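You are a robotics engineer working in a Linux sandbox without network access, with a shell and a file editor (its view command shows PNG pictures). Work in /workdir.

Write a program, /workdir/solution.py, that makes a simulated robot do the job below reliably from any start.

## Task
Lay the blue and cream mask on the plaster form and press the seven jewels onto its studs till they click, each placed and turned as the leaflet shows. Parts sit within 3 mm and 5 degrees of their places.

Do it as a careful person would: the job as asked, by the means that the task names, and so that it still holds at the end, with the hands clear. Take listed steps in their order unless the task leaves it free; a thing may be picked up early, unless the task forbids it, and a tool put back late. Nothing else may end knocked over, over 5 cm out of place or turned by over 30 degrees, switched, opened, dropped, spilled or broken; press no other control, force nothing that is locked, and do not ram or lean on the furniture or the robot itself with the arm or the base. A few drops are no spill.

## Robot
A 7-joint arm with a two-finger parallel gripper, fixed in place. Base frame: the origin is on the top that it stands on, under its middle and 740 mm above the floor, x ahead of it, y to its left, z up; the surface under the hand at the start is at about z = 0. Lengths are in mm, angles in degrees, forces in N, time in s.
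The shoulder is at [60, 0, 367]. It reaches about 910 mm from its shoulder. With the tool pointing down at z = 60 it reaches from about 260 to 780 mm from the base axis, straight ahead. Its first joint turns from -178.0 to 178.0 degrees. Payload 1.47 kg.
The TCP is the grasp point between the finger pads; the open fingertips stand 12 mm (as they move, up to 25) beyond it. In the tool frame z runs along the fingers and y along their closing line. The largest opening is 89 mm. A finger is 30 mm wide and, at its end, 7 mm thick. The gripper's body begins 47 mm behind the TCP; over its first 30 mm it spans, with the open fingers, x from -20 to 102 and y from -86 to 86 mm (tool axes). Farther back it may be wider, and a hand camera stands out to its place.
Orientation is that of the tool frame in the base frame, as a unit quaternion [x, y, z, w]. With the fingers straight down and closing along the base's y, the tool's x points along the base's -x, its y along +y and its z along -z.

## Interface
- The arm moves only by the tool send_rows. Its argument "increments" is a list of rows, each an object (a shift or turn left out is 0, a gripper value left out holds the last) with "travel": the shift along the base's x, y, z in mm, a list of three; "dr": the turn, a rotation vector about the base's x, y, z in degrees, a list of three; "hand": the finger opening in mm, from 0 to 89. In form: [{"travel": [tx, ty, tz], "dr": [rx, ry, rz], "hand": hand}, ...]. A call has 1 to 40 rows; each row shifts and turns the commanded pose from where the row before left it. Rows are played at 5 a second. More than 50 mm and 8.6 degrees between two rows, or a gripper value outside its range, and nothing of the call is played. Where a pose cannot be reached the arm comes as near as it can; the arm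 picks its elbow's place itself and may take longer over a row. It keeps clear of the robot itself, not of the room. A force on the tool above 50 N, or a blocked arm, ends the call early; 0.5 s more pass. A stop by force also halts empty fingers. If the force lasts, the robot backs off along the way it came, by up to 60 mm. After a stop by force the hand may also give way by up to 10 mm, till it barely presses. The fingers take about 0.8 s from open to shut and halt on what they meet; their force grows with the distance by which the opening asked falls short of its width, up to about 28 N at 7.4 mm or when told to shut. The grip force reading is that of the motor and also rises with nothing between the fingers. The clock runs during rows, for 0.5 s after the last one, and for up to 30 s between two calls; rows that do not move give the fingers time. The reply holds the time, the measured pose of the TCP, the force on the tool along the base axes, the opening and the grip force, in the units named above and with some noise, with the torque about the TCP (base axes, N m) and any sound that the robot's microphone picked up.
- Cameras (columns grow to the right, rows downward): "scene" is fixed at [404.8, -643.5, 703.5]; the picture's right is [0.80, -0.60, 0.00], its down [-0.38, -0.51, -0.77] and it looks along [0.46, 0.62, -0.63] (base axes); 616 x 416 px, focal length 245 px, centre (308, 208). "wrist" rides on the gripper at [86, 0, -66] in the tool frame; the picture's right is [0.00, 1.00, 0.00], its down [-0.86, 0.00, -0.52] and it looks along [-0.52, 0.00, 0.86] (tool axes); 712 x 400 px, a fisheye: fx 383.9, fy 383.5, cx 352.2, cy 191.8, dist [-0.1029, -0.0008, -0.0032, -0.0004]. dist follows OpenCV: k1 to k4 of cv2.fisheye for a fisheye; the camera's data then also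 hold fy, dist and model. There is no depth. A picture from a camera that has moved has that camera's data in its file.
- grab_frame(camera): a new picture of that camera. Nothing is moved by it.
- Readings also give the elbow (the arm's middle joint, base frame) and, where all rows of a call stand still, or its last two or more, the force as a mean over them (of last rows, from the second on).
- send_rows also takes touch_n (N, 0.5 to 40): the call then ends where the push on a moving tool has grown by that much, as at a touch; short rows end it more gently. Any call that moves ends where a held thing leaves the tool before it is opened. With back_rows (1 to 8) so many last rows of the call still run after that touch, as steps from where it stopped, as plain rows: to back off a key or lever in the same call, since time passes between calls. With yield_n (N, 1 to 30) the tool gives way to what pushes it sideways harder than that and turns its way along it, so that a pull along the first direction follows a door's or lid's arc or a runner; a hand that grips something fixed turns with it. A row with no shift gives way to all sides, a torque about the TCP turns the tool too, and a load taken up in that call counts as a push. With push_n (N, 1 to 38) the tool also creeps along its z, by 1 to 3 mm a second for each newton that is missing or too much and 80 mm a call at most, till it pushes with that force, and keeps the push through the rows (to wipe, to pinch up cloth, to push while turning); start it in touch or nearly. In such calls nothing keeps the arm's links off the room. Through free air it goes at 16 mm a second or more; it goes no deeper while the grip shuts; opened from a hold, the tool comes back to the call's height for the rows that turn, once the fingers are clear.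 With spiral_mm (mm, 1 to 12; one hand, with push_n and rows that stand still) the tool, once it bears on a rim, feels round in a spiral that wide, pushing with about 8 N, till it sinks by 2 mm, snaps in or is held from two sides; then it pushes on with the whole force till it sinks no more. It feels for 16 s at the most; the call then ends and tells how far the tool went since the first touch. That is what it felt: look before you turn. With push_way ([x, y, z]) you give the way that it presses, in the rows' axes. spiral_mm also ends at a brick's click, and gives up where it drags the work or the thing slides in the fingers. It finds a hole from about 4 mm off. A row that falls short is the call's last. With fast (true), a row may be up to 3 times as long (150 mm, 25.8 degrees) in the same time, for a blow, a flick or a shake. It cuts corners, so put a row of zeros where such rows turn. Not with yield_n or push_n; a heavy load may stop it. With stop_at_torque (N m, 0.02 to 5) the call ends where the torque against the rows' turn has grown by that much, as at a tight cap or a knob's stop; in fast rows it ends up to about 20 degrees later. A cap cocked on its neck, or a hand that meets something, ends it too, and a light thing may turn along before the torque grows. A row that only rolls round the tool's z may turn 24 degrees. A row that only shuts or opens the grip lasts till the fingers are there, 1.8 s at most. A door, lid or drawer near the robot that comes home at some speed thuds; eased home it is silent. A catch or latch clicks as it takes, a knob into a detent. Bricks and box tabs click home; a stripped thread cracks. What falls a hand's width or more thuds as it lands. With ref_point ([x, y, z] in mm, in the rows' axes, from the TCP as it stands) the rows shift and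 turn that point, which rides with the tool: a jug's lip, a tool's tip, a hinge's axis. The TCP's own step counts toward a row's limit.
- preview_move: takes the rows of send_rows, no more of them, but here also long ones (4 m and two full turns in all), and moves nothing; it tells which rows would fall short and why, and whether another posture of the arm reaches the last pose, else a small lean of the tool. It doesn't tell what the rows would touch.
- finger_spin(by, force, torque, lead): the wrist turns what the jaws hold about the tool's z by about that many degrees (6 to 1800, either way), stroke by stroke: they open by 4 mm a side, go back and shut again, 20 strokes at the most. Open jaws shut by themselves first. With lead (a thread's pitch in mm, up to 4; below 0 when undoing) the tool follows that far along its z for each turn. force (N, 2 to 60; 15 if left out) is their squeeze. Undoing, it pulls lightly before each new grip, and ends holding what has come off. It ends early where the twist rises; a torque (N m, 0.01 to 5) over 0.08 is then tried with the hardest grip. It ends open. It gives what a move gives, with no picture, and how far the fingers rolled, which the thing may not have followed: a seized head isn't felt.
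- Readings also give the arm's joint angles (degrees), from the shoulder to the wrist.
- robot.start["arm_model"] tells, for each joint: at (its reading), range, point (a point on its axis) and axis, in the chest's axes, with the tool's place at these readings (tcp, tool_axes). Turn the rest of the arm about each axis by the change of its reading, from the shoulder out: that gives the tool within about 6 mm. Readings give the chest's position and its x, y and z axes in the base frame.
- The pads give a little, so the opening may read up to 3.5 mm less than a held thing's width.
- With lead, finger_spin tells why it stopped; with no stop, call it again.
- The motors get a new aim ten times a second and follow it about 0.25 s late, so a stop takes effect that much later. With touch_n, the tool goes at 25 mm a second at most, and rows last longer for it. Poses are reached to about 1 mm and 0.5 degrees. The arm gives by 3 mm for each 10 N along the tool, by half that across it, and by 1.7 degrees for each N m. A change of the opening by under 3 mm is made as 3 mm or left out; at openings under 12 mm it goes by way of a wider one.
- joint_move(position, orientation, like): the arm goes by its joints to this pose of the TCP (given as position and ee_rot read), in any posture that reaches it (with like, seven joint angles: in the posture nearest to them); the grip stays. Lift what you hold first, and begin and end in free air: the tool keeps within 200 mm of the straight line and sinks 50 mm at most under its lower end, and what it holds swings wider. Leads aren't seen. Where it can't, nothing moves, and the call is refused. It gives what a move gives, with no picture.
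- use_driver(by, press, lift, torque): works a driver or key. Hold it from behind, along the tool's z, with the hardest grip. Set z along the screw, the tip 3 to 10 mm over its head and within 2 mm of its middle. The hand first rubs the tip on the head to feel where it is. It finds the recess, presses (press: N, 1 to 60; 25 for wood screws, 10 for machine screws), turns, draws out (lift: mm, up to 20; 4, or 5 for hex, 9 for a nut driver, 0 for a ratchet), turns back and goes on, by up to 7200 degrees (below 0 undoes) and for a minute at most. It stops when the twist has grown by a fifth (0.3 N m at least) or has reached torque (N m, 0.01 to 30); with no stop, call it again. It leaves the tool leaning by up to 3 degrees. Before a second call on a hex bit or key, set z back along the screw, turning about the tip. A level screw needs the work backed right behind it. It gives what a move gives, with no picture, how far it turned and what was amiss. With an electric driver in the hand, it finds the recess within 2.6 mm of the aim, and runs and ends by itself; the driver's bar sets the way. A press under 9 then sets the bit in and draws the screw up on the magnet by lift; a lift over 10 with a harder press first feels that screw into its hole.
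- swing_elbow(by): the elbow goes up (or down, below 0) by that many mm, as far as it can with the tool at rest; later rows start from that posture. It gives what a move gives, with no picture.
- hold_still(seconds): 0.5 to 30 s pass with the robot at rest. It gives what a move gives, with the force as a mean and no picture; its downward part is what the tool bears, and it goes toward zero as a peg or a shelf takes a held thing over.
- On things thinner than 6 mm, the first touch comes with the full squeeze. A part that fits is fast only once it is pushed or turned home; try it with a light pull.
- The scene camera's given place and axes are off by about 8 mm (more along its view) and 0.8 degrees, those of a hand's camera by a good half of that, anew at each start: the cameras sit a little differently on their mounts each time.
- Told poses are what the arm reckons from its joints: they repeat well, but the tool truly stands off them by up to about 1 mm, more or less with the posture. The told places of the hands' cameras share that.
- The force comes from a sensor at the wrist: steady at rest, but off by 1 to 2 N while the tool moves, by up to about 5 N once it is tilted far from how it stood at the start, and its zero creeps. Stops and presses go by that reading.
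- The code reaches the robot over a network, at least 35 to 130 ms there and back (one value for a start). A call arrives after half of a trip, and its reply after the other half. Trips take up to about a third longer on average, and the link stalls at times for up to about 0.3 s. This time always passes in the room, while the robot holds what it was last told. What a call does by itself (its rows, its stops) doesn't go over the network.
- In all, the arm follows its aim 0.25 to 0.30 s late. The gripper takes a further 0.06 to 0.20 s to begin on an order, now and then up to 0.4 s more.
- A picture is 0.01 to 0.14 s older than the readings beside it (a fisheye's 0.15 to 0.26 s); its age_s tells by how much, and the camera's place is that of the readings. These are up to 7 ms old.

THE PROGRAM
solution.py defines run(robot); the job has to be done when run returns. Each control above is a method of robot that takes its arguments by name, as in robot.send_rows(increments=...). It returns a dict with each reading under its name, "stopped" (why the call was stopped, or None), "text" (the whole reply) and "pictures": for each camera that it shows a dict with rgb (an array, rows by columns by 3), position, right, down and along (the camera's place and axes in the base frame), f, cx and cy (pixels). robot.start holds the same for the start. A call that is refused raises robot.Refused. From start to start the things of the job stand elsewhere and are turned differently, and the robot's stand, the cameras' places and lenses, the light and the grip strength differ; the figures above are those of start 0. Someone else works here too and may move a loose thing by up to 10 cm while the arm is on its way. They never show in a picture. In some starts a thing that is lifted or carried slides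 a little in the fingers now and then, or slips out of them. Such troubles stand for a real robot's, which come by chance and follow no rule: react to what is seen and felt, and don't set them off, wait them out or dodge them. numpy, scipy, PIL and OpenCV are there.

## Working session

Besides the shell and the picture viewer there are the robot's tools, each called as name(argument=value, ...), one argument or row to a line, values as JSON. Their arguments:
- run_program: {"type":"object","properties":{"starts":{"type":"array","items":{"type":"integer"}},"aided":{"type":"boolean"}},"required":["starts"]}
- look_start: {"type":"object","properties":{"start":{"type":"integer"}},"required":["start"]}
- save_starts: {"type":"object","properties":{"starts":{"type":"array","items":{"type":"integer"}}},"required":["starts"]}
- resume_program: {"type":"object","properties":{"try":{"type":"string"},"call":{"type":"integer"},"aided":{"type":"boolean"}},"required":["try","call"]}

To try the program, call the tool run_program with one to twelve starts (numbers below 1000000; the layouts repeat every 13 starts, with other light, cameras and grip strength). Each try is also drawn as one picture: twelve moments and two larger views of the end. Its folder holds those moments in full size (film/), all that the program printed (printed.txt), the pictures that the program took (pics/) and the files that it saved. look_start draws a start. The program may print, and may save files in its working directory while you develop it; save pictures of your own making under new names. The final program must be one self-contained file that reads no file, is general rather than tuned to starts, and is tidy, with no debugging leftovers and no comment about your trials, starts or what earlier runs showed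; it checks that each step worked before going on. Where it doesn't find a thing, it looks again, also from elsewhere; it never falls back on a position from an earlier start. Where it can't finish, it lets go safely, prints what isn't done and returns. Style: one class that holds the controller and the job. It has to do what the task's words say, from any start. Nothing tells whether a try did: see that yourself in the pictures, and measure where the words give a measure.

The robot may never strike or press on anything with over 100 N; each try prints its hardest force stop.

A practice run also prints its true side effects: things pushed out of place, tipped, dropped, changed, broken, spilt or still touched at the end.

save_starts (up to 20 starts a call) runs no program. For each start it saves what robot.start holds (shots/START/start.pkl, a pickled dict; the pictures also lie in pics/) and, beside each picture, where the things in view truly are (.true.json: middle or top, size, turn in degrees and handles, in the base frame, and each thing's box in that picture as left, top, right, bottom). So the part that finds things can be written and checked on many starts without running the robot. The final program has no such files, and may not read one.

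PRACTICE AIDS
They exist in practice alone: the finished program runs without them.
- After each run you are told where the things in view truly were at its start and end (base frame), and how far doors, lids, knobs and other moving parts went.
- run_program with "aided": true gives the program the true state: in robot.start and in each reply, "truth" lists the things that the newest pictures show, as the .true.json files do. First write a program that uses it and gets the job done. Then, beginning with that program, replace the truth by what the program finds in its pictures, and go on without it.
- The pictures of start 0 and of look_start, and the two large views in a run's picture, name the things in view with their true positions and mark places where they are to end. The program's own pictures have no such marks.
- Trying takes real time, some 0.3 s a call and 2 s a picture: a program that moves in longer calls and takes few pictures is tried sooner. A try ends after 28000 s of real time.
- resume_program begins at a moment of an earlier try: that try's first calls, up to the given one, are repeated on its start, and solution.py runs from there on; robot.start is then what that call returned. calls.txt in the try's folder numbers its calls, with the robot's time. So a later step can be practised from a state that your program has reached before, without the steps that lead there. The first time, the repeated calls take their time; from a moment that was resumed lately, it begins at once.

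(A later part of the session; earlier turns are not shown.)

```bash
cd /workdir && cat src/p4_survey.py src/p5_jewels.py
```

```text
    # ------------------------------------------------------------------ finding the big things

    def overlook(self, target):
        """A picture of a spot from higher than anything on the table, and from near the robot."""
        outward = (target - SHOULDER) * [1, 1, 0]
        span = np.linalg.norm(outward)
        back = span - np.clip(span, 330, 450)
        rotation = hand_turn(azimuth(outward), -31.15 - np.degrees(np.arctan2(back, OVERLOOK)))
        eye = SHOULDER + unit(outward) * (span - back) + OVERLOOK * Z
        self.travel(frame(rotation, eye - rotation @ LENS))
        return self.snap()

    def place_board(self, views):
        """Fit the board, the least red of all large surfaces; false if none is in the pictures."""
        logs = [np.log(cv2.blur(view.rgb, (5, 5)) + 4) for view in views]
        lit = [(view.seen > 0) & (log[..., 1] > np.median(log[..., 1]) - 0.7) for view, log in zip(views, logs)]
        tints = [log[..., [0, 2]] - log[..., 1:2] for log in logs]
        pool = np.vstack([tint[where] for tint, where in zip(tints, lit)])
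        own = np.median(pool[pool[:, 0] < np.percentile(pool[:, 0], 5)], 0)
        images = [np.clip((0.1 - np.linalg.norm(tint - own, axis=-1)) / 0.03, -1, 1) * where
                  for tint, where in zip(tints, lit)]
        floor = floor_grid(frame(origin=SHOULDER), (1100, 1100), 8)
        layers = [self.from_above(views, images, floor + BOARD_TOP * Z)]

        def stencil(x, y):
            outside = np.maximum(np.abs(x) - BOARD_HALF[0], np.abs(y) - BOARD_HALF[1])
            return [np.clip(-outside / 4, -1, 1) * (outside < 50)]

        pose, score = best_spot(layers, floor, stencil, 490, np.arange(0, 180, 3))
        if score < 15000:
            return False
        pose, _ = best_spot(layers, floor, stencil, 490, azimuth(pose[:3, 0]) + np.arange(-2, 2.1, 0.5))
        self.board = pose @ frame(turn(Z, 180 * (pose[:3, 1] @ pose[:3, 3] < 0)))
        inside = place(self.board, lattice(np.arange(-380, 381, 10), np.arange(-110, 111, 10), (BOARD_TOP,)))
        colours = []
        for view, image in zip(views, images):
            pixels = self.project(view, inside)
            colours.append(sample(view.rgb, pixels)[sample(image, pixels) > 0.5])
        self.white = np.median(np.vstack(colours), 0)
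        return True

    def find_board(self):
        """Find the board and take pictures that cover it."""
        views, facing = [self.view_of(self.robot.start["pictures"]["wrist"])], azimuth(self.tool[:3, 3] - SHOULDER)
        for swing in (0, 60, -60, 120, -120, 180):
            if self.place_board(views):
                break
            views.append(self.overlook(SHOULDER + turn(Z, facing + swing) @ (500 * X)))
        for _ in range(3):
            if self.board is None:
                raise Unfinished("the board was not found")
            before = self.board
            self.overview = self.cover_board()
            self.place_board(views + self.overview)
            if gap_between(before, self.board)[0] < 120:
                break
        self.measure_board(self.overview, (12, 6, 3))

    def measure_board(self, views, reaches):
        self.board = levelled(self.fit(views, self.board, board_edges, reaches, 30 * LEVEL, "board")[0], 0)

    def cover_board(self):
        spots = place(self.board, np.outer((-290, 0, 290), X))
        if np.linalg.norm(spots[0] - self.tool[:3, 3]) > np.linalg.norm(spots[-1] - self.tool[:3, 3]):
            spots = spots[::-1]
        return [self.overlook(spot) for spot in spots]

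    def place_leaflet(self, views):
        """Find the lower edge of the leaflet that stands behind the board."""
        floor = floor_grid(self.board @ frame(origin=(0, 205, 0)), (600, 72), 3)
        layer = (self.layer(views, "pale", floor) - self.layer(views, "wood", floor)) / 2

        def stencil(x, y):
            return [np.where((np.abs(x) < LEAFLET_HALF) & (y > 0), 1, -1) * (np.abs(y) < 24) * (np.abs(x) < 250)]

        pose, score = best_spot([layer], floor, stencil, 255, azimuth(self.board[:3, 0]) + np.arange(-12, 12.1, 1))
        self.leaflet = SimpleNamespace(pose=pose, half=LEAFLET_HALF + 5)
        if score < 9000:
            self.leaflet = SimpleNamespace(pose=self.board @ frame(origin=(0, 155, 0)), half=400)

    def work_floor(self, height, cell, centre=None, half=(540, 300)):
        """A level grid over the work, and which of its points are not on the leaflet."""
        floor = floor_grid(self.board if centre is None else centre, half, cell) + height * Z
        x, y, _ = np.moveaxis(place(inverse(self.leaflet.pose), floor), -1, 0)
        return floor, (y < -0.4 * height) | (np.abs(x) > self.leaflet.half + 10 + y)

    def spot_form(self, views):
        floor, free = self.work_floor(BOARD_TOP + 25, 4)

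        def stencil(x, y):
            outside = np.maximum(np.abs(x) - FORM_HALF[0], np.abs(y) - FORM_HALF[1])
            return [np.where(outside < 0, 1, -1) * (outside < 20)]

        layer = np.where(free, self.layer(views, "pale", floor), -1)
        pose, score = best_spot([layer], floor, stencil, 140, np.arange(0, 180, 4))
        return shifted(pose, -25 * Z) if score > 14000 else None

    def brow_side(self, views, pose):
        """The form's pose turned so that its eyes, which sit below its middle, show their walls."""
        angles = np.radians(np.arange(0, 360, 10))
        ring = np.c_[19 * np.cos(angles), 8 * np.sin(angles) * np.abs(np.sin(angles)) ** 0.6]
        x, y = (FORM_EYE + ring @ turn(Z, EYE_SLANT)[:2, :2].T).T
        ring = np.c_[x, y, FORM_TOP + arch(x) + 4]
        both, shade = [pose, pose @ frame(turn(Z, 180))], np.zeros(2)
        for view in views:
            rough = ndimage.gaussian_gradient_magnitude(np.log(view.rgb.mean(-1) + 5), 1.8)
            shade += [sample(rough, self.project(view, place(way, np.vstack([ring, ring * [-1, 1, 1]])))).mean() for way in both]
        return both[np.argmax(shade)]

    def measure_form(self, views, pose):
        """Fit the form; the first time, the camera's seat on the hand is fitted with it."""
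        mount, first = self.mount, not self.calibrated
        pose, _ = self.fit(views[:1], pose, form_edges, (30, 15), LEVEL, "pale")
        pose, _ = self.fit(views, pose, form_edges, (30, 14, 6), LOOSE, "pale", first)
        pose, agreement = self.fit(views, pose, form_edges, (4, 2, 2), LOOSE, None, first)
        if agreement < 0.55:
            self.mount = mount
            return False
        self.form, self.calibrated = self.brow_side(views, pose), True
        return True

    def spot_mask(self, views, height, centre=None, half=(540, 300)):
        """Roughly where the mask lies with its ends at that height."""
        floor, free = self.work_floor(height + 27, 3, centre, half)
        layers = [(self.layer(views, name, floor) + np.abs(self.layer(views, name, floor))) / 2 * free for name in ("blue", "pale")]

        def stencil(x, y):
            brow, band, chin = (np.interp(np.abs(x), *line[:2]) for line in MASK_LINES[:3])
            blue, cream = (y < brow) & (y > band), (y < band) & (y > chin)
            near = (np.abs(x) < 105) & (np.abs(y) < 55)
            return [np.where(blue & (np.abs(x) < 92), 1, -0.5 * near), 0.2 * (cream - 1.0 * blue) * (np.abs(x) < 92)]

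        pose, score = best_spot(layers, floor, stencil, 120, np.arange(0, 360, 5))
        return shifted(pose, -27 * Z) if score > 1200 else None

    def measure_mask(self, views, pose, firm=LOOSE, squeeze=1.0):
        """The mask's pose fitted to the pictures from a guess within a few mm, or None."""
        def edges(eye):
            points, onward, contrast = mask_edges(eye)
            sights = points[:, None] + unit(eye - points)[:, None] * np.arange(0, 40, 3)[:, None]
            bare = np.ones(len(points), bool)
            for boss, kind in self.set.items():
                bare &= jewel_distance(sights - BOSSES[boss], kind).min(1) > 1.5
            return (points + (squeeze - 1) * (points[:, 1:2] - CHEEK[1]) * Y)[bare], onward[bare], contrast[bare]

        fits = []
        for reaches in ((5,), (20, 12, 8, 5)):
            start = self.fit(views, pose, edges, reaches, np.maximum(firm, 2 * LEVEL))[0]
            fits.append(self.fit(views, start, edges, (3, 2), firm))
        pose, agreement = max(fits, key=lambda fit: fit[1])
        self.agreement = agreement
        return pose if agreement > 0.45 else None

    def survey(self):
        """Find the board and the leaflet, and roughly everything that lies there."""
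        self.open_wide()
        self.find_board()
        self.place_leaflet(self.overview)
        self.form, self.mask = self.spot_form(self.overview), self.spot_mask(self.overview, BOARD_TOP)
        self.loose = self.spot_jewels(self.overview)
        self.find_form()
        self.measure_board(self.overview, (6, 3, 2))

    def look_round(self, attempt):
        """New pictures of the whole board, from other places at each attempt."""
        if attempt == 0:
            self.overview = self.cover_board()
        else:
            spots = lattice((-1, 1), np.linspace(-1, 1, 3 + attempt), (0,))
            spots = np.c_[spots[:, 1] * spots[:, 0] * 360, spots[:, 0] * (50 + 40 * attempt), spots[:, 2]]
            views = [self.look(spot, 330, 0) for spot in place(self.board, spots)]
            self.overview = [view for view in views if view is not None] or self.overview
        return self.overview

    def find_form(self):
        for attempt in range(4):
            if self.form is not None:
                views = self.views_of(place(self.form, 30 * Z), 230, 60, 4)
                if len(views) > 1 and self.measure_form(views, self.form):
                    return
            self.form = self.spot_form(self.look_round(attempt))
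        raise Unfinished("the plaster form was not found")

    def find_mask(self):
        """Measure the mask from close by; look for it anew if it is not where it was."""
        self.open_wide()
        for attempt in range(4):
            if self.mask is not None:
                views = self.views_of(place(self.mask, 25 * Z), 200, 60, 3)
                pose = self.measure_mask(views, self.mask) if views else None
                for height in (BOARD_TOP, BOARD_TOP + MASK_SEAT[2]) if views and pose is None else ():
                    rough = self.spot_mask(views, height, self.mask, (170, 170))
                    if pose is None and rough is not None:
                        pose = self.measure_mask(views, rough)
                if pose is not None:
                    self.mask = pose
                    return views
            self.mask = self.spot_mask(self.look_round(attempt), BOARD_TOP)
        raise Unfinished("the mask was not found")

    # ------------------------------------------------------------------ finding the jewels

    def evidence(self, view, kind):
        """For and against each pixel being that jewel's cup, and being its stone."""
        if (kind, "evidence") not in view.colours:
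            stone, gold = self.colour(view, kind), self.colour(view, "gold")
            cup = gold + 0.4 * self.colour(view, "orange")
            other = sum(self.colour(view, name) for name in TINTS if name not in (kind, "gold", "orange", "pale"))
            other[ndimage.binary_fill_holes(stone > 0.5) & (stone < 0.5)] = 0
            stone = stone + 0.3 * gold * (kind == "orange")
            view.colours[kind, "evidence"] = np.dstack([cup - other, stone - other]) * view.seen[..., None]
        return view.colours[kind, "evidence"]

    def likeness(self, views, kind, poses, skin):
        """The area, in square mm a view, that speaks for the jewel at each pose; and all its area."""
        middles, areas, stone = skin
        points, areas, total, whole = place(poses, middles), areas @ np.swapaxes(poses[:, :3, :3], 1, 2), 0, 0
        for view in views:
            sight = self.eye(view) - points
            span = np.linalg.norm(sight, axis=-1)
            facing = np.maximum((areas * sight).sum(-1), 0) * span.mean() ** 2 / span ** 3
            votes = sample(self.evidence(view, kind), self.project(view, points))
            total, whole = total + (facing * np.where(stone, votes[..., 1], votes[..., 0])).sum(1), whole + facing.sum(1)
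        return total / len(views), whole / len(views)

    def fit_jewel(self, views, kind, pose, firm=LOOSE, level=None, spacing=0.8):
        """The jewel's best pose near a guess, the area that speaks for it and that area's share."""
        skin, corners = jewel_skin(kind, spacing), jewel_corners(kind)
        scale = 1 / np.hypot(np.repeat([1, 1 / 6], 3), firm)
        probes = 0.3 * spacing * np.vstack([np.eye(6), -np.eye(6)])

        def cost(step):
            steps = (step + probes) * scale
            poses = nudged(pose, steps, JEWEL_MIDDLE)
            costs = 30 * np.sum((steps * firm) ** 2, 1) - self.likeness(views, kind, poses, skin)[0]
            if level is not None:
                costs += 4 * (place(poses, corners)[..., 2].min(1) - level) ** 2
            return costs.mean(), (costs[:6] - costs[6:]) / (0.6 * spacing)

        found = minimize(cost, np.zeros(6), jac=True, method="L-BFGS-B", options={"maxfun": 30, "maxls": 5, "ftol": 1e-5})
        pose = nudged(pose, found.x * scale, JEWEL_MIDDLE)
        area, whole = self.likeness(views, kind, pose[None], skin)
        return SimpleNamespace(kind=kind, pose=pose, level=level, score=-found.fun, share=area[0] / whole[0], doubt=1.0)

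    def trace_rim(self, view, kind, pose):
        """An upright jewel's pose refined by its gold rim, if the view looks down on it."""
        if unit(place(inverse(pose), self.eye(view)))[2] < 0.9:
            return pose
        yellow = cv2.GaussianBlur(view.rgb[..., :2].min(-1) - view.rgb[..., 2], (0, 0), 0.6)
        rim = finer(outline(kind), 0.5)

        def moved(step):
            return pose @ frame(turn(Z, 4 * step[2]), [*step[:2], 0])

        def cost(step):
            rings = rim + outward(rim) * (np.array([-1, 0, 1]) + step[3] - RIM_INSET)[:, None, None]
            pixels = self.project(view, place(moved(step), rings @ [X, Y] + RIM_HEIGHT * Z))
            return ndimage.map_coordinates(yellow, pixels.T[::-1], order=1).mean(0) @ [0.3, -1, 0.7]

        start = np.vstack([np.zeros(4), 0.4 * np.eye(4)])
        step = minimize(cost, start[0], method="Nelder-Mead", options={"initial_simplex": start, "xatol": 0.01, "fatol": 0.01}).x
        return moved(step) if np.abs(step).max() < 2 else pose

    def jewel_tint(self, view):
        """How much each pixel has a jewel's colour, with the glints on the stones filled in."""
        tint = sum(self.colour(view, name) for name in ("gold", *SAME_AFTER))
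        return np.maximum(tint, ndimage.binary_fill_holes(tint > 0.5) * self.colour(view, "pale"))

    def spot_jewels(self, views, centre=None, half=(540, 270)):
        """Small patches of jewel colour on and round the board, the nearest to it first."""
        floor, free = self.work_floor(13, 2, centre, half)
        clear = [SimpleNamespace(**{**vars(view), "seen": view.seen.copy()}) for view in views]
        for view in clear:
            for pose, top, reach in ((self.mask, MASK_TOP + 6, (97, 50)), (self.form, FORM_TOP, FORM_HALF)):
                if pose is not None:
                    block = lattice(np.linspace(-1, 1, 9) * reach[0], (-reach[1], reach[1]), (0, 1))
                    block[:, 2] *= top + arch(block[:, 0])
                    hull = cv2.convexHull(self.project(view, place(pose, block)).astype(np.int32))
                    cv2.fillConvexPoly(view.seen, hull, 0)
        tint = self.from_above(clear, [self.jewel_tint(view) for view in views], floor) * free
        stones = {kind: cv2.blur(self.from_above(clear, [self.colour(view, kind) for view in views], floor), (7, 7))
                  for kind in SAME_AFTER}
        near, round_it = cv2.GaussianBlur(tint, (0, 0), 2.2), cv2.GaussianBlur(tint, (0, 0), 10)
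        peaks = (near == cv2.dilate(near, np.ones((15, 15)))) & (near > 0.3) & (near > 2.2 * round_it)
        spots = []
        for peak in zip(*np.nonzero(peaks)):
            kind = max(stones, key=lambda name: stones[name][peak])
            spots.append(SimpleNamespace(kind=kind if stones[kind][peak] > 0.25 else None, doubt=ROUGH,
                                         pose=frame(origin=floor[peak] - 4 * Z)))
        return sorted(spots, key=lambda spot: self.off_board(spot.pose[:3, 3]))

    def off_board(self, points):
        """How far points lie outside the board's edge."""
        return np.max(np.abs(place(inverse(self.board), points)[..., :2]) - BOARD_HALF, -1)

    def jewel_near(self, views, spot, reach):
        """The middle of the jewel that the views show nearest to a spot."""
        steps = np.arange(-reach, reach + 1, 1.5)
        points = lattice(steps, steps, np.arange(4, 19, 2)) + spot * [1, 1, 0]
        votes = np.exp(-0.5 * np.sum((points - spot)[:, :2] ** 2, 1) / reach ** 2)
        for view in views:
            blur = 6 * view.focus[0] / np.linalg.norm(self.eye(view) - spot)
            votes *= sample(cv2.GaussianBlur(self.jewel_tint(view), (0, 0), blur), self.project(view, points)) + 0.02
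        return points[np.argmax(votes)]

    def identify(self, views, middle):
        """The jewel round a point: of which kind it is and how it rests on the board or the table."""
        guesses, sight = [], np.mean([unit(self.eye(view) - middle) for view in views], 0)
        outside = self.off_board(middle)
        levels = [0.0] * int(outside > -10) + [BOARD_TOP] * int(outside < 8)
        for kind, period in SAME_AFTER.items():
            lean, tilt, spin = lattice(np.arange(0, 360, 30), (0, 35, 90, 130, 180), np.arange(0, period or 1, 30)).T
            keep = (tilt % 180 > 0) | (lean == 0)
            rotations, tilt = (turn(Z, lean) @ turn(X, tilt) @ turn(Z, spin))[keep], tilt[keep]
            poses = frame(rotations, middle - rotations @ JEWEL_MIDDLE)
            lowest = place(poses, jewel_corners(kind))[..., 2].min(1)
            for level in levels:
                resting = shifted(poses, np.outer(level - lowest, sight / sight[2]))
                areas = self.likeness(views, kind, resting, jewel_skin(kind, 2.5))[0]
                for angle in np.unique(tilt):
                    best = np.argmax(np.where(tilt == angle, areas, -np.inf))
                    guesses.append((areas[best], kind, resting[best], level))
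        fits = [self.fit_jewel(views, kind, pose, LOOSE, level, 1.8)
                for _, kind, pose, level in sorted(guesses, key=lambda guess: -guess[0])[:8]]
        best = max(fits, key=lambda fit: fit.score)
        return self.fit_jewel(views, best.kind, best.pose, LOOSE, best.level)

    def study(self, spot):
        """Replace a roughly known jewel by a measured one, or drop it if none is there."""
        middle, jewel = place(spot.pose, JEWEL_MIDDLE), None
        views = self.views_of(middle, 165, 10, 1)
        self.forget(spot)
        near = [other for other in self.unknown_spots(views, spot.pose, (70, 70))] if views else []
        if near:
            spot = min(near, key=lambda other: np.linalg.norm(other.pose[:3, 3] - middle))
            middle = place(spot.pose, JEWEL_MIDDLE)
            self.loose.append(spot)
            views = self.views_of(middle, 165, 10, 3, views)
            self.forget(spot)
            if abs(self.off_board(middle)) < 25:
                self.measure_board(views + self.overview, (10, 5, 3))
            jewel = self.identify(views, self.jewel_near(views, middle, 12))
        if jewel is not None and jewel.share > 0.27:
            if tilt_of(jewel.pose) < UPRIGHT:
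                pose = self.fit_jewel(views, jewel.kind, levelled(jewel.pose, jewel.level), 10 * LEVEL).pose
                jewel.pose = self.trace_rim(views[0], jewel.kind, pose)
            self.loose.append(jewel)

    def forget(self, jewel):
        self.loose = [other for other in self.loose if other is not jewel]

    def unknown_spots(self, views, centre=None, half=(540, 270)):
        """Spotted jewels that are not among the known ones."""
        return [spot for spot in self.spot_jewels(views, centre, half)
                if all(np.linalg.norm((spot.pose - other.pose)[:2, 3]) > 16 for other in self.loose)]

    def study_all(self):
        while any(jewel.doubt == ROUGH for jewel in self.loose):
            self.study(min((jewel for jewel in self.loose if jewel.doubt == ROUGH),
                           key=lambda jewel: np.linalg.norm(jewel.pose[:3, 3] - self.tool[:3, 3])))

    def find_jewel(self, kind):
        """A measured loose jewel of that kind; failing that, one whose stone is hidden."""
        for attempt in range(4):
            self.study_all()
            found = ([jewel for jewel in self.loose if jewel.kind == kind]
                     or [jewel for jewel in self.loose if tilt_of(jewel.pose) > 110])
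            if found:
                return min(found, key=lambda jewel: tilt_of(jewel.pose))
            if attempt < 3:
                self.loose += self.unknown_spots(self.look_round(attempt))
        raise Unfinished(f"no {kind} jewel was found")
```

```bash
cd /workdir && cat src/p6_mask.py
```

```text
    # ------------------------------------------------------------------ taking and leaving

    def back_off(self, way=HOVER):
        """Draw the hand back along its fingers."""
        self.glide(self.tool @ frame(origin=-way * Z), 10.0)

    def hover(self, grasp, opening):
        """Stand off a grasp with the fingers at that opening; false if that place was not reached."""
        if opening < self.opening - 2:
            self.grip(opening)
        if self.travel(grasp @ frame(origin=-HOVER * Z), HOVER * grasp[:3, 2], 90) is None:
            return False
        if opening > self.opening + 2:
            self.grip(opening)
        return True

    def holds(self, hold):
        return hold.least < self.opening < hold.most

    def bring(self, hold, goals, drop):
        """Carry what is held to that far above one of the goals; gives the goal, or None if it is not there."""
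        over = self.travel(shifted(goals, drop * Z), -drop * Z) if self.holds(hold) else None
        return shifted(over, -drop * Z) if over is not None and self.holds(hold) else None

    def take(self, grasp, hold):
        """Go in to a grasp and shut; true if a thing of the right width is held."""
        self.glide(grasp @ frame(origin=-22 * Z), 10.0)
        if self.glide(grasp, 4.0, touch_n=7):
            self.settle_at(grasp)
        elif gap_between(self.tool, grasp)[0] < 2.5:
            self.back_off(1.0)
        if gap_between(self.tool, grasp)[0] < 3.5:
            self.grip(hold.shut)
            self.closed = self.opening
            if self.holds(hold):
                return True
            self.grip(hold.wide)
        self.back_off()
        return False

    def release(self, opening):
        self.grip(opening)
        self.load = None
        self.back_off()

    # ------------------------------------------------------------------ the mask

    def mask_seat(self):
        return self.form @ frame(origin=MASK_SEAT)

    def mask_lies_home(self):
        return np.linalg.norm(place(self.mask, BOSSES) - place(self.mask_seat(), BOSSES), axis=1).max() < 3.2

    def take_mask(self, grasp, hold):
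        """Take the mask by a grasp in its own frame; its pose in the tool's frame, or None."""
        if not self.hover(self.mask @ grasp, hold.wide):
            return None
        seen = self.measure_mask([self.snap()], self.mask, 20 * LEVEL)
        if seen is None or gap_between(seen, self.mask)[0] > 6 or not self.take(seen @ grasp, hold):
            return None
        return inverse(self.tool) @ seen

    def mask_within_reach(self, grasps, hold, spare=2.0):
        return self.room_to_reach(grasps, (hold.wide, hold.width), spare, ["mask"]) > 0

    def letting_go_heights(self, grasps, hold):
        """For each grasp, the least height over the mask's seat where the hand has room; 0 if none."""
        heights = np.arange(1.0, 15.0)
        ends = (self.mask_seat() @ frame(origin=heights[:, None] * Z))[:, None] @ grasps
        free = self.mask_within_reach(ends.reshape(-1, 4, 4), hold, 1.5).reshape(len(heights), -1)
        return heights[free.argmax(0)] * free.any(0)

    def tow_mask(self, cheeks, skip):
        """Slide the mask by its middle stud to where a cheek can be gripped; false if there is no way."""
        studs = stud_grasps()[self.mask_within_reach(self.mask @ stud_grasps(), STUD_HOLD)]
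        body = place(self.mask, lattice(np.linspace(-1, 1, 13) * MASK_HALF[0], np.linspace(-1, 1, 7) * MASK_HALF[1], (4, 14)))
        least = min(self.distance(body, ["mask"]).min() - 0.5, 3)
        for span, bearing in lattice(np.arange(30, 181, 15), np.arange(0, 360, 20)) if len(studs) else ():
            shifts = np.linspace(0, span, 7)[:, None] * (turn(Z, bearing) @ X)
            if (self.distance(body + shifts[:, None], ["mask"]).min() < least
                    or not self.mask_within_reach(shifted(self.mask @ cheeks, shifts[-1]), CHEEK_HOLD, 5.0).any()):
                continue
            free = [stud for stud in studs if self.mask_within_reach(shifted(self.mask @ stud, shifts), STUD_HOLD).all()]
            if free:
                free.sort(key=lambda stud: -abs((self.mask @ stud)[:3, 1] @ shifts[-1]))
                held = self.take_mask(free[skip % len(free)], STUD_HOLD)
                if held is not None:
                    self.glide(shifted(self.tool, shifts[-1] + 10 * unit(shifts[-1])), 4.0, touch_n=8)
                    self.mask = self.tool @ held
                    self.release(STUD_HOLD.wide)
                return True
        return False

    def carry_mask(self, grasp, hold, height):
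        """Take the mask and let it go that high over its seat; put it back if the form has gone."""
        held, form_is_there = self.take_mask(grasp, hold), True
        if held is None:
            return
        lay, self.mask, self.load = self.tool, None, place(held, mask_corners())
        self.glide(shifted(self.tool, 25 * Z), 6.0)
        over = shifted(self.mask_seat(), 26 * Z)
        arrived = self.bring(hold, self.mask_seat() @ inverse(held), 26) is not None
        if arrived:
            view, squeeze = self.snap(), min(self.opening / CHEEK_FREE, 1) if hold is CHEEK_HOLD else 1
            seen = self.measure_mask([view], self.tool @ held, np.full(6, 0.5), squeeze)
            held = held if seen is None else inverse(self.tool) @ seen
            self.form_agreement = self.fit([view], self.form, form_edges, (8, 4, 2), 20 * LEVEL)[1]
            form_is_there = self.form_agreement > 0.25
        if arrived and form_is_there:
            self.glide(over @ inverse(held), 5.0)
            self.settle_at(over @ inverse(held))
            self.glide(self.mask_seat() @ frame(origin=height * Z) @ inverse(held), 3.0, touch_n=5)
        elif self.bring(hold, lay, 25) is not None:
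            self.glide(lay, 4.0, touch_n=5)
        self.mask = self.tool @ held
        self.release(hold.wide)
        if gap_between(self.mask, self.mask_seat())[0] < 20:
            self.mask = self.mask_seat()
        if not form_is_there:
            self.find_form()

    def move_mask(self, skip):
        """Bring the mask to the form by a cheek; failing that, tow it clear or carry it by a stud."""
        for grasps, hold in ((cheek_grasps(), CHEEK_HOLD), (stud_grasps(), STUD_HOLD))[:1 if self.set else 2]:
            heights = self.letting_go_heights(grasps, hold)
            usable = np.flatnonzero((heights > 0) & self.mask_within_reach(self.mask @ grasps, hold))
            if len(usable):
                choice = usable[skip % len(usable)]
                self.carry_mask(grasps[choice], hold, heights[choice])
                return
            if hold is CHEEK_HOLD and heights.any() and not self.set and self.tow_mask(grasps[heights > 0], skip):
                return
        raise Unfinished("the mask cannot be reached")

    def follow_form(self, views):
        """Measure the form anew in pictures of the mask that lies on it."""
        fits = [self.fit(views, guess, form_edges, (8, 4, 2, 2), LEVEL)
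                for guess in (self.mask @ frame(origin=-MASK_SEAT), self.form)]
        pose, agreement = max(fits, key=lambda fit: fit[1])
        if agreement > 0.5:
            self.form = pose
        else:
            self.find_form()

    def lay_mask(self):
        """See to it that the mask lies home on the form; gives the pictures that show it there."""
        for attempt in range(10):
            views = self.find_mask()
            if self.mask[2, 3] > BOARD_TOP + 6:
                self.follow_form(views)
            self.laid = self.mask_lies_home()
            if self.laid:
                return views
            self.move_mask(attempt // 2)
        raise Unfinished("the mask does not lie home on the form")
```

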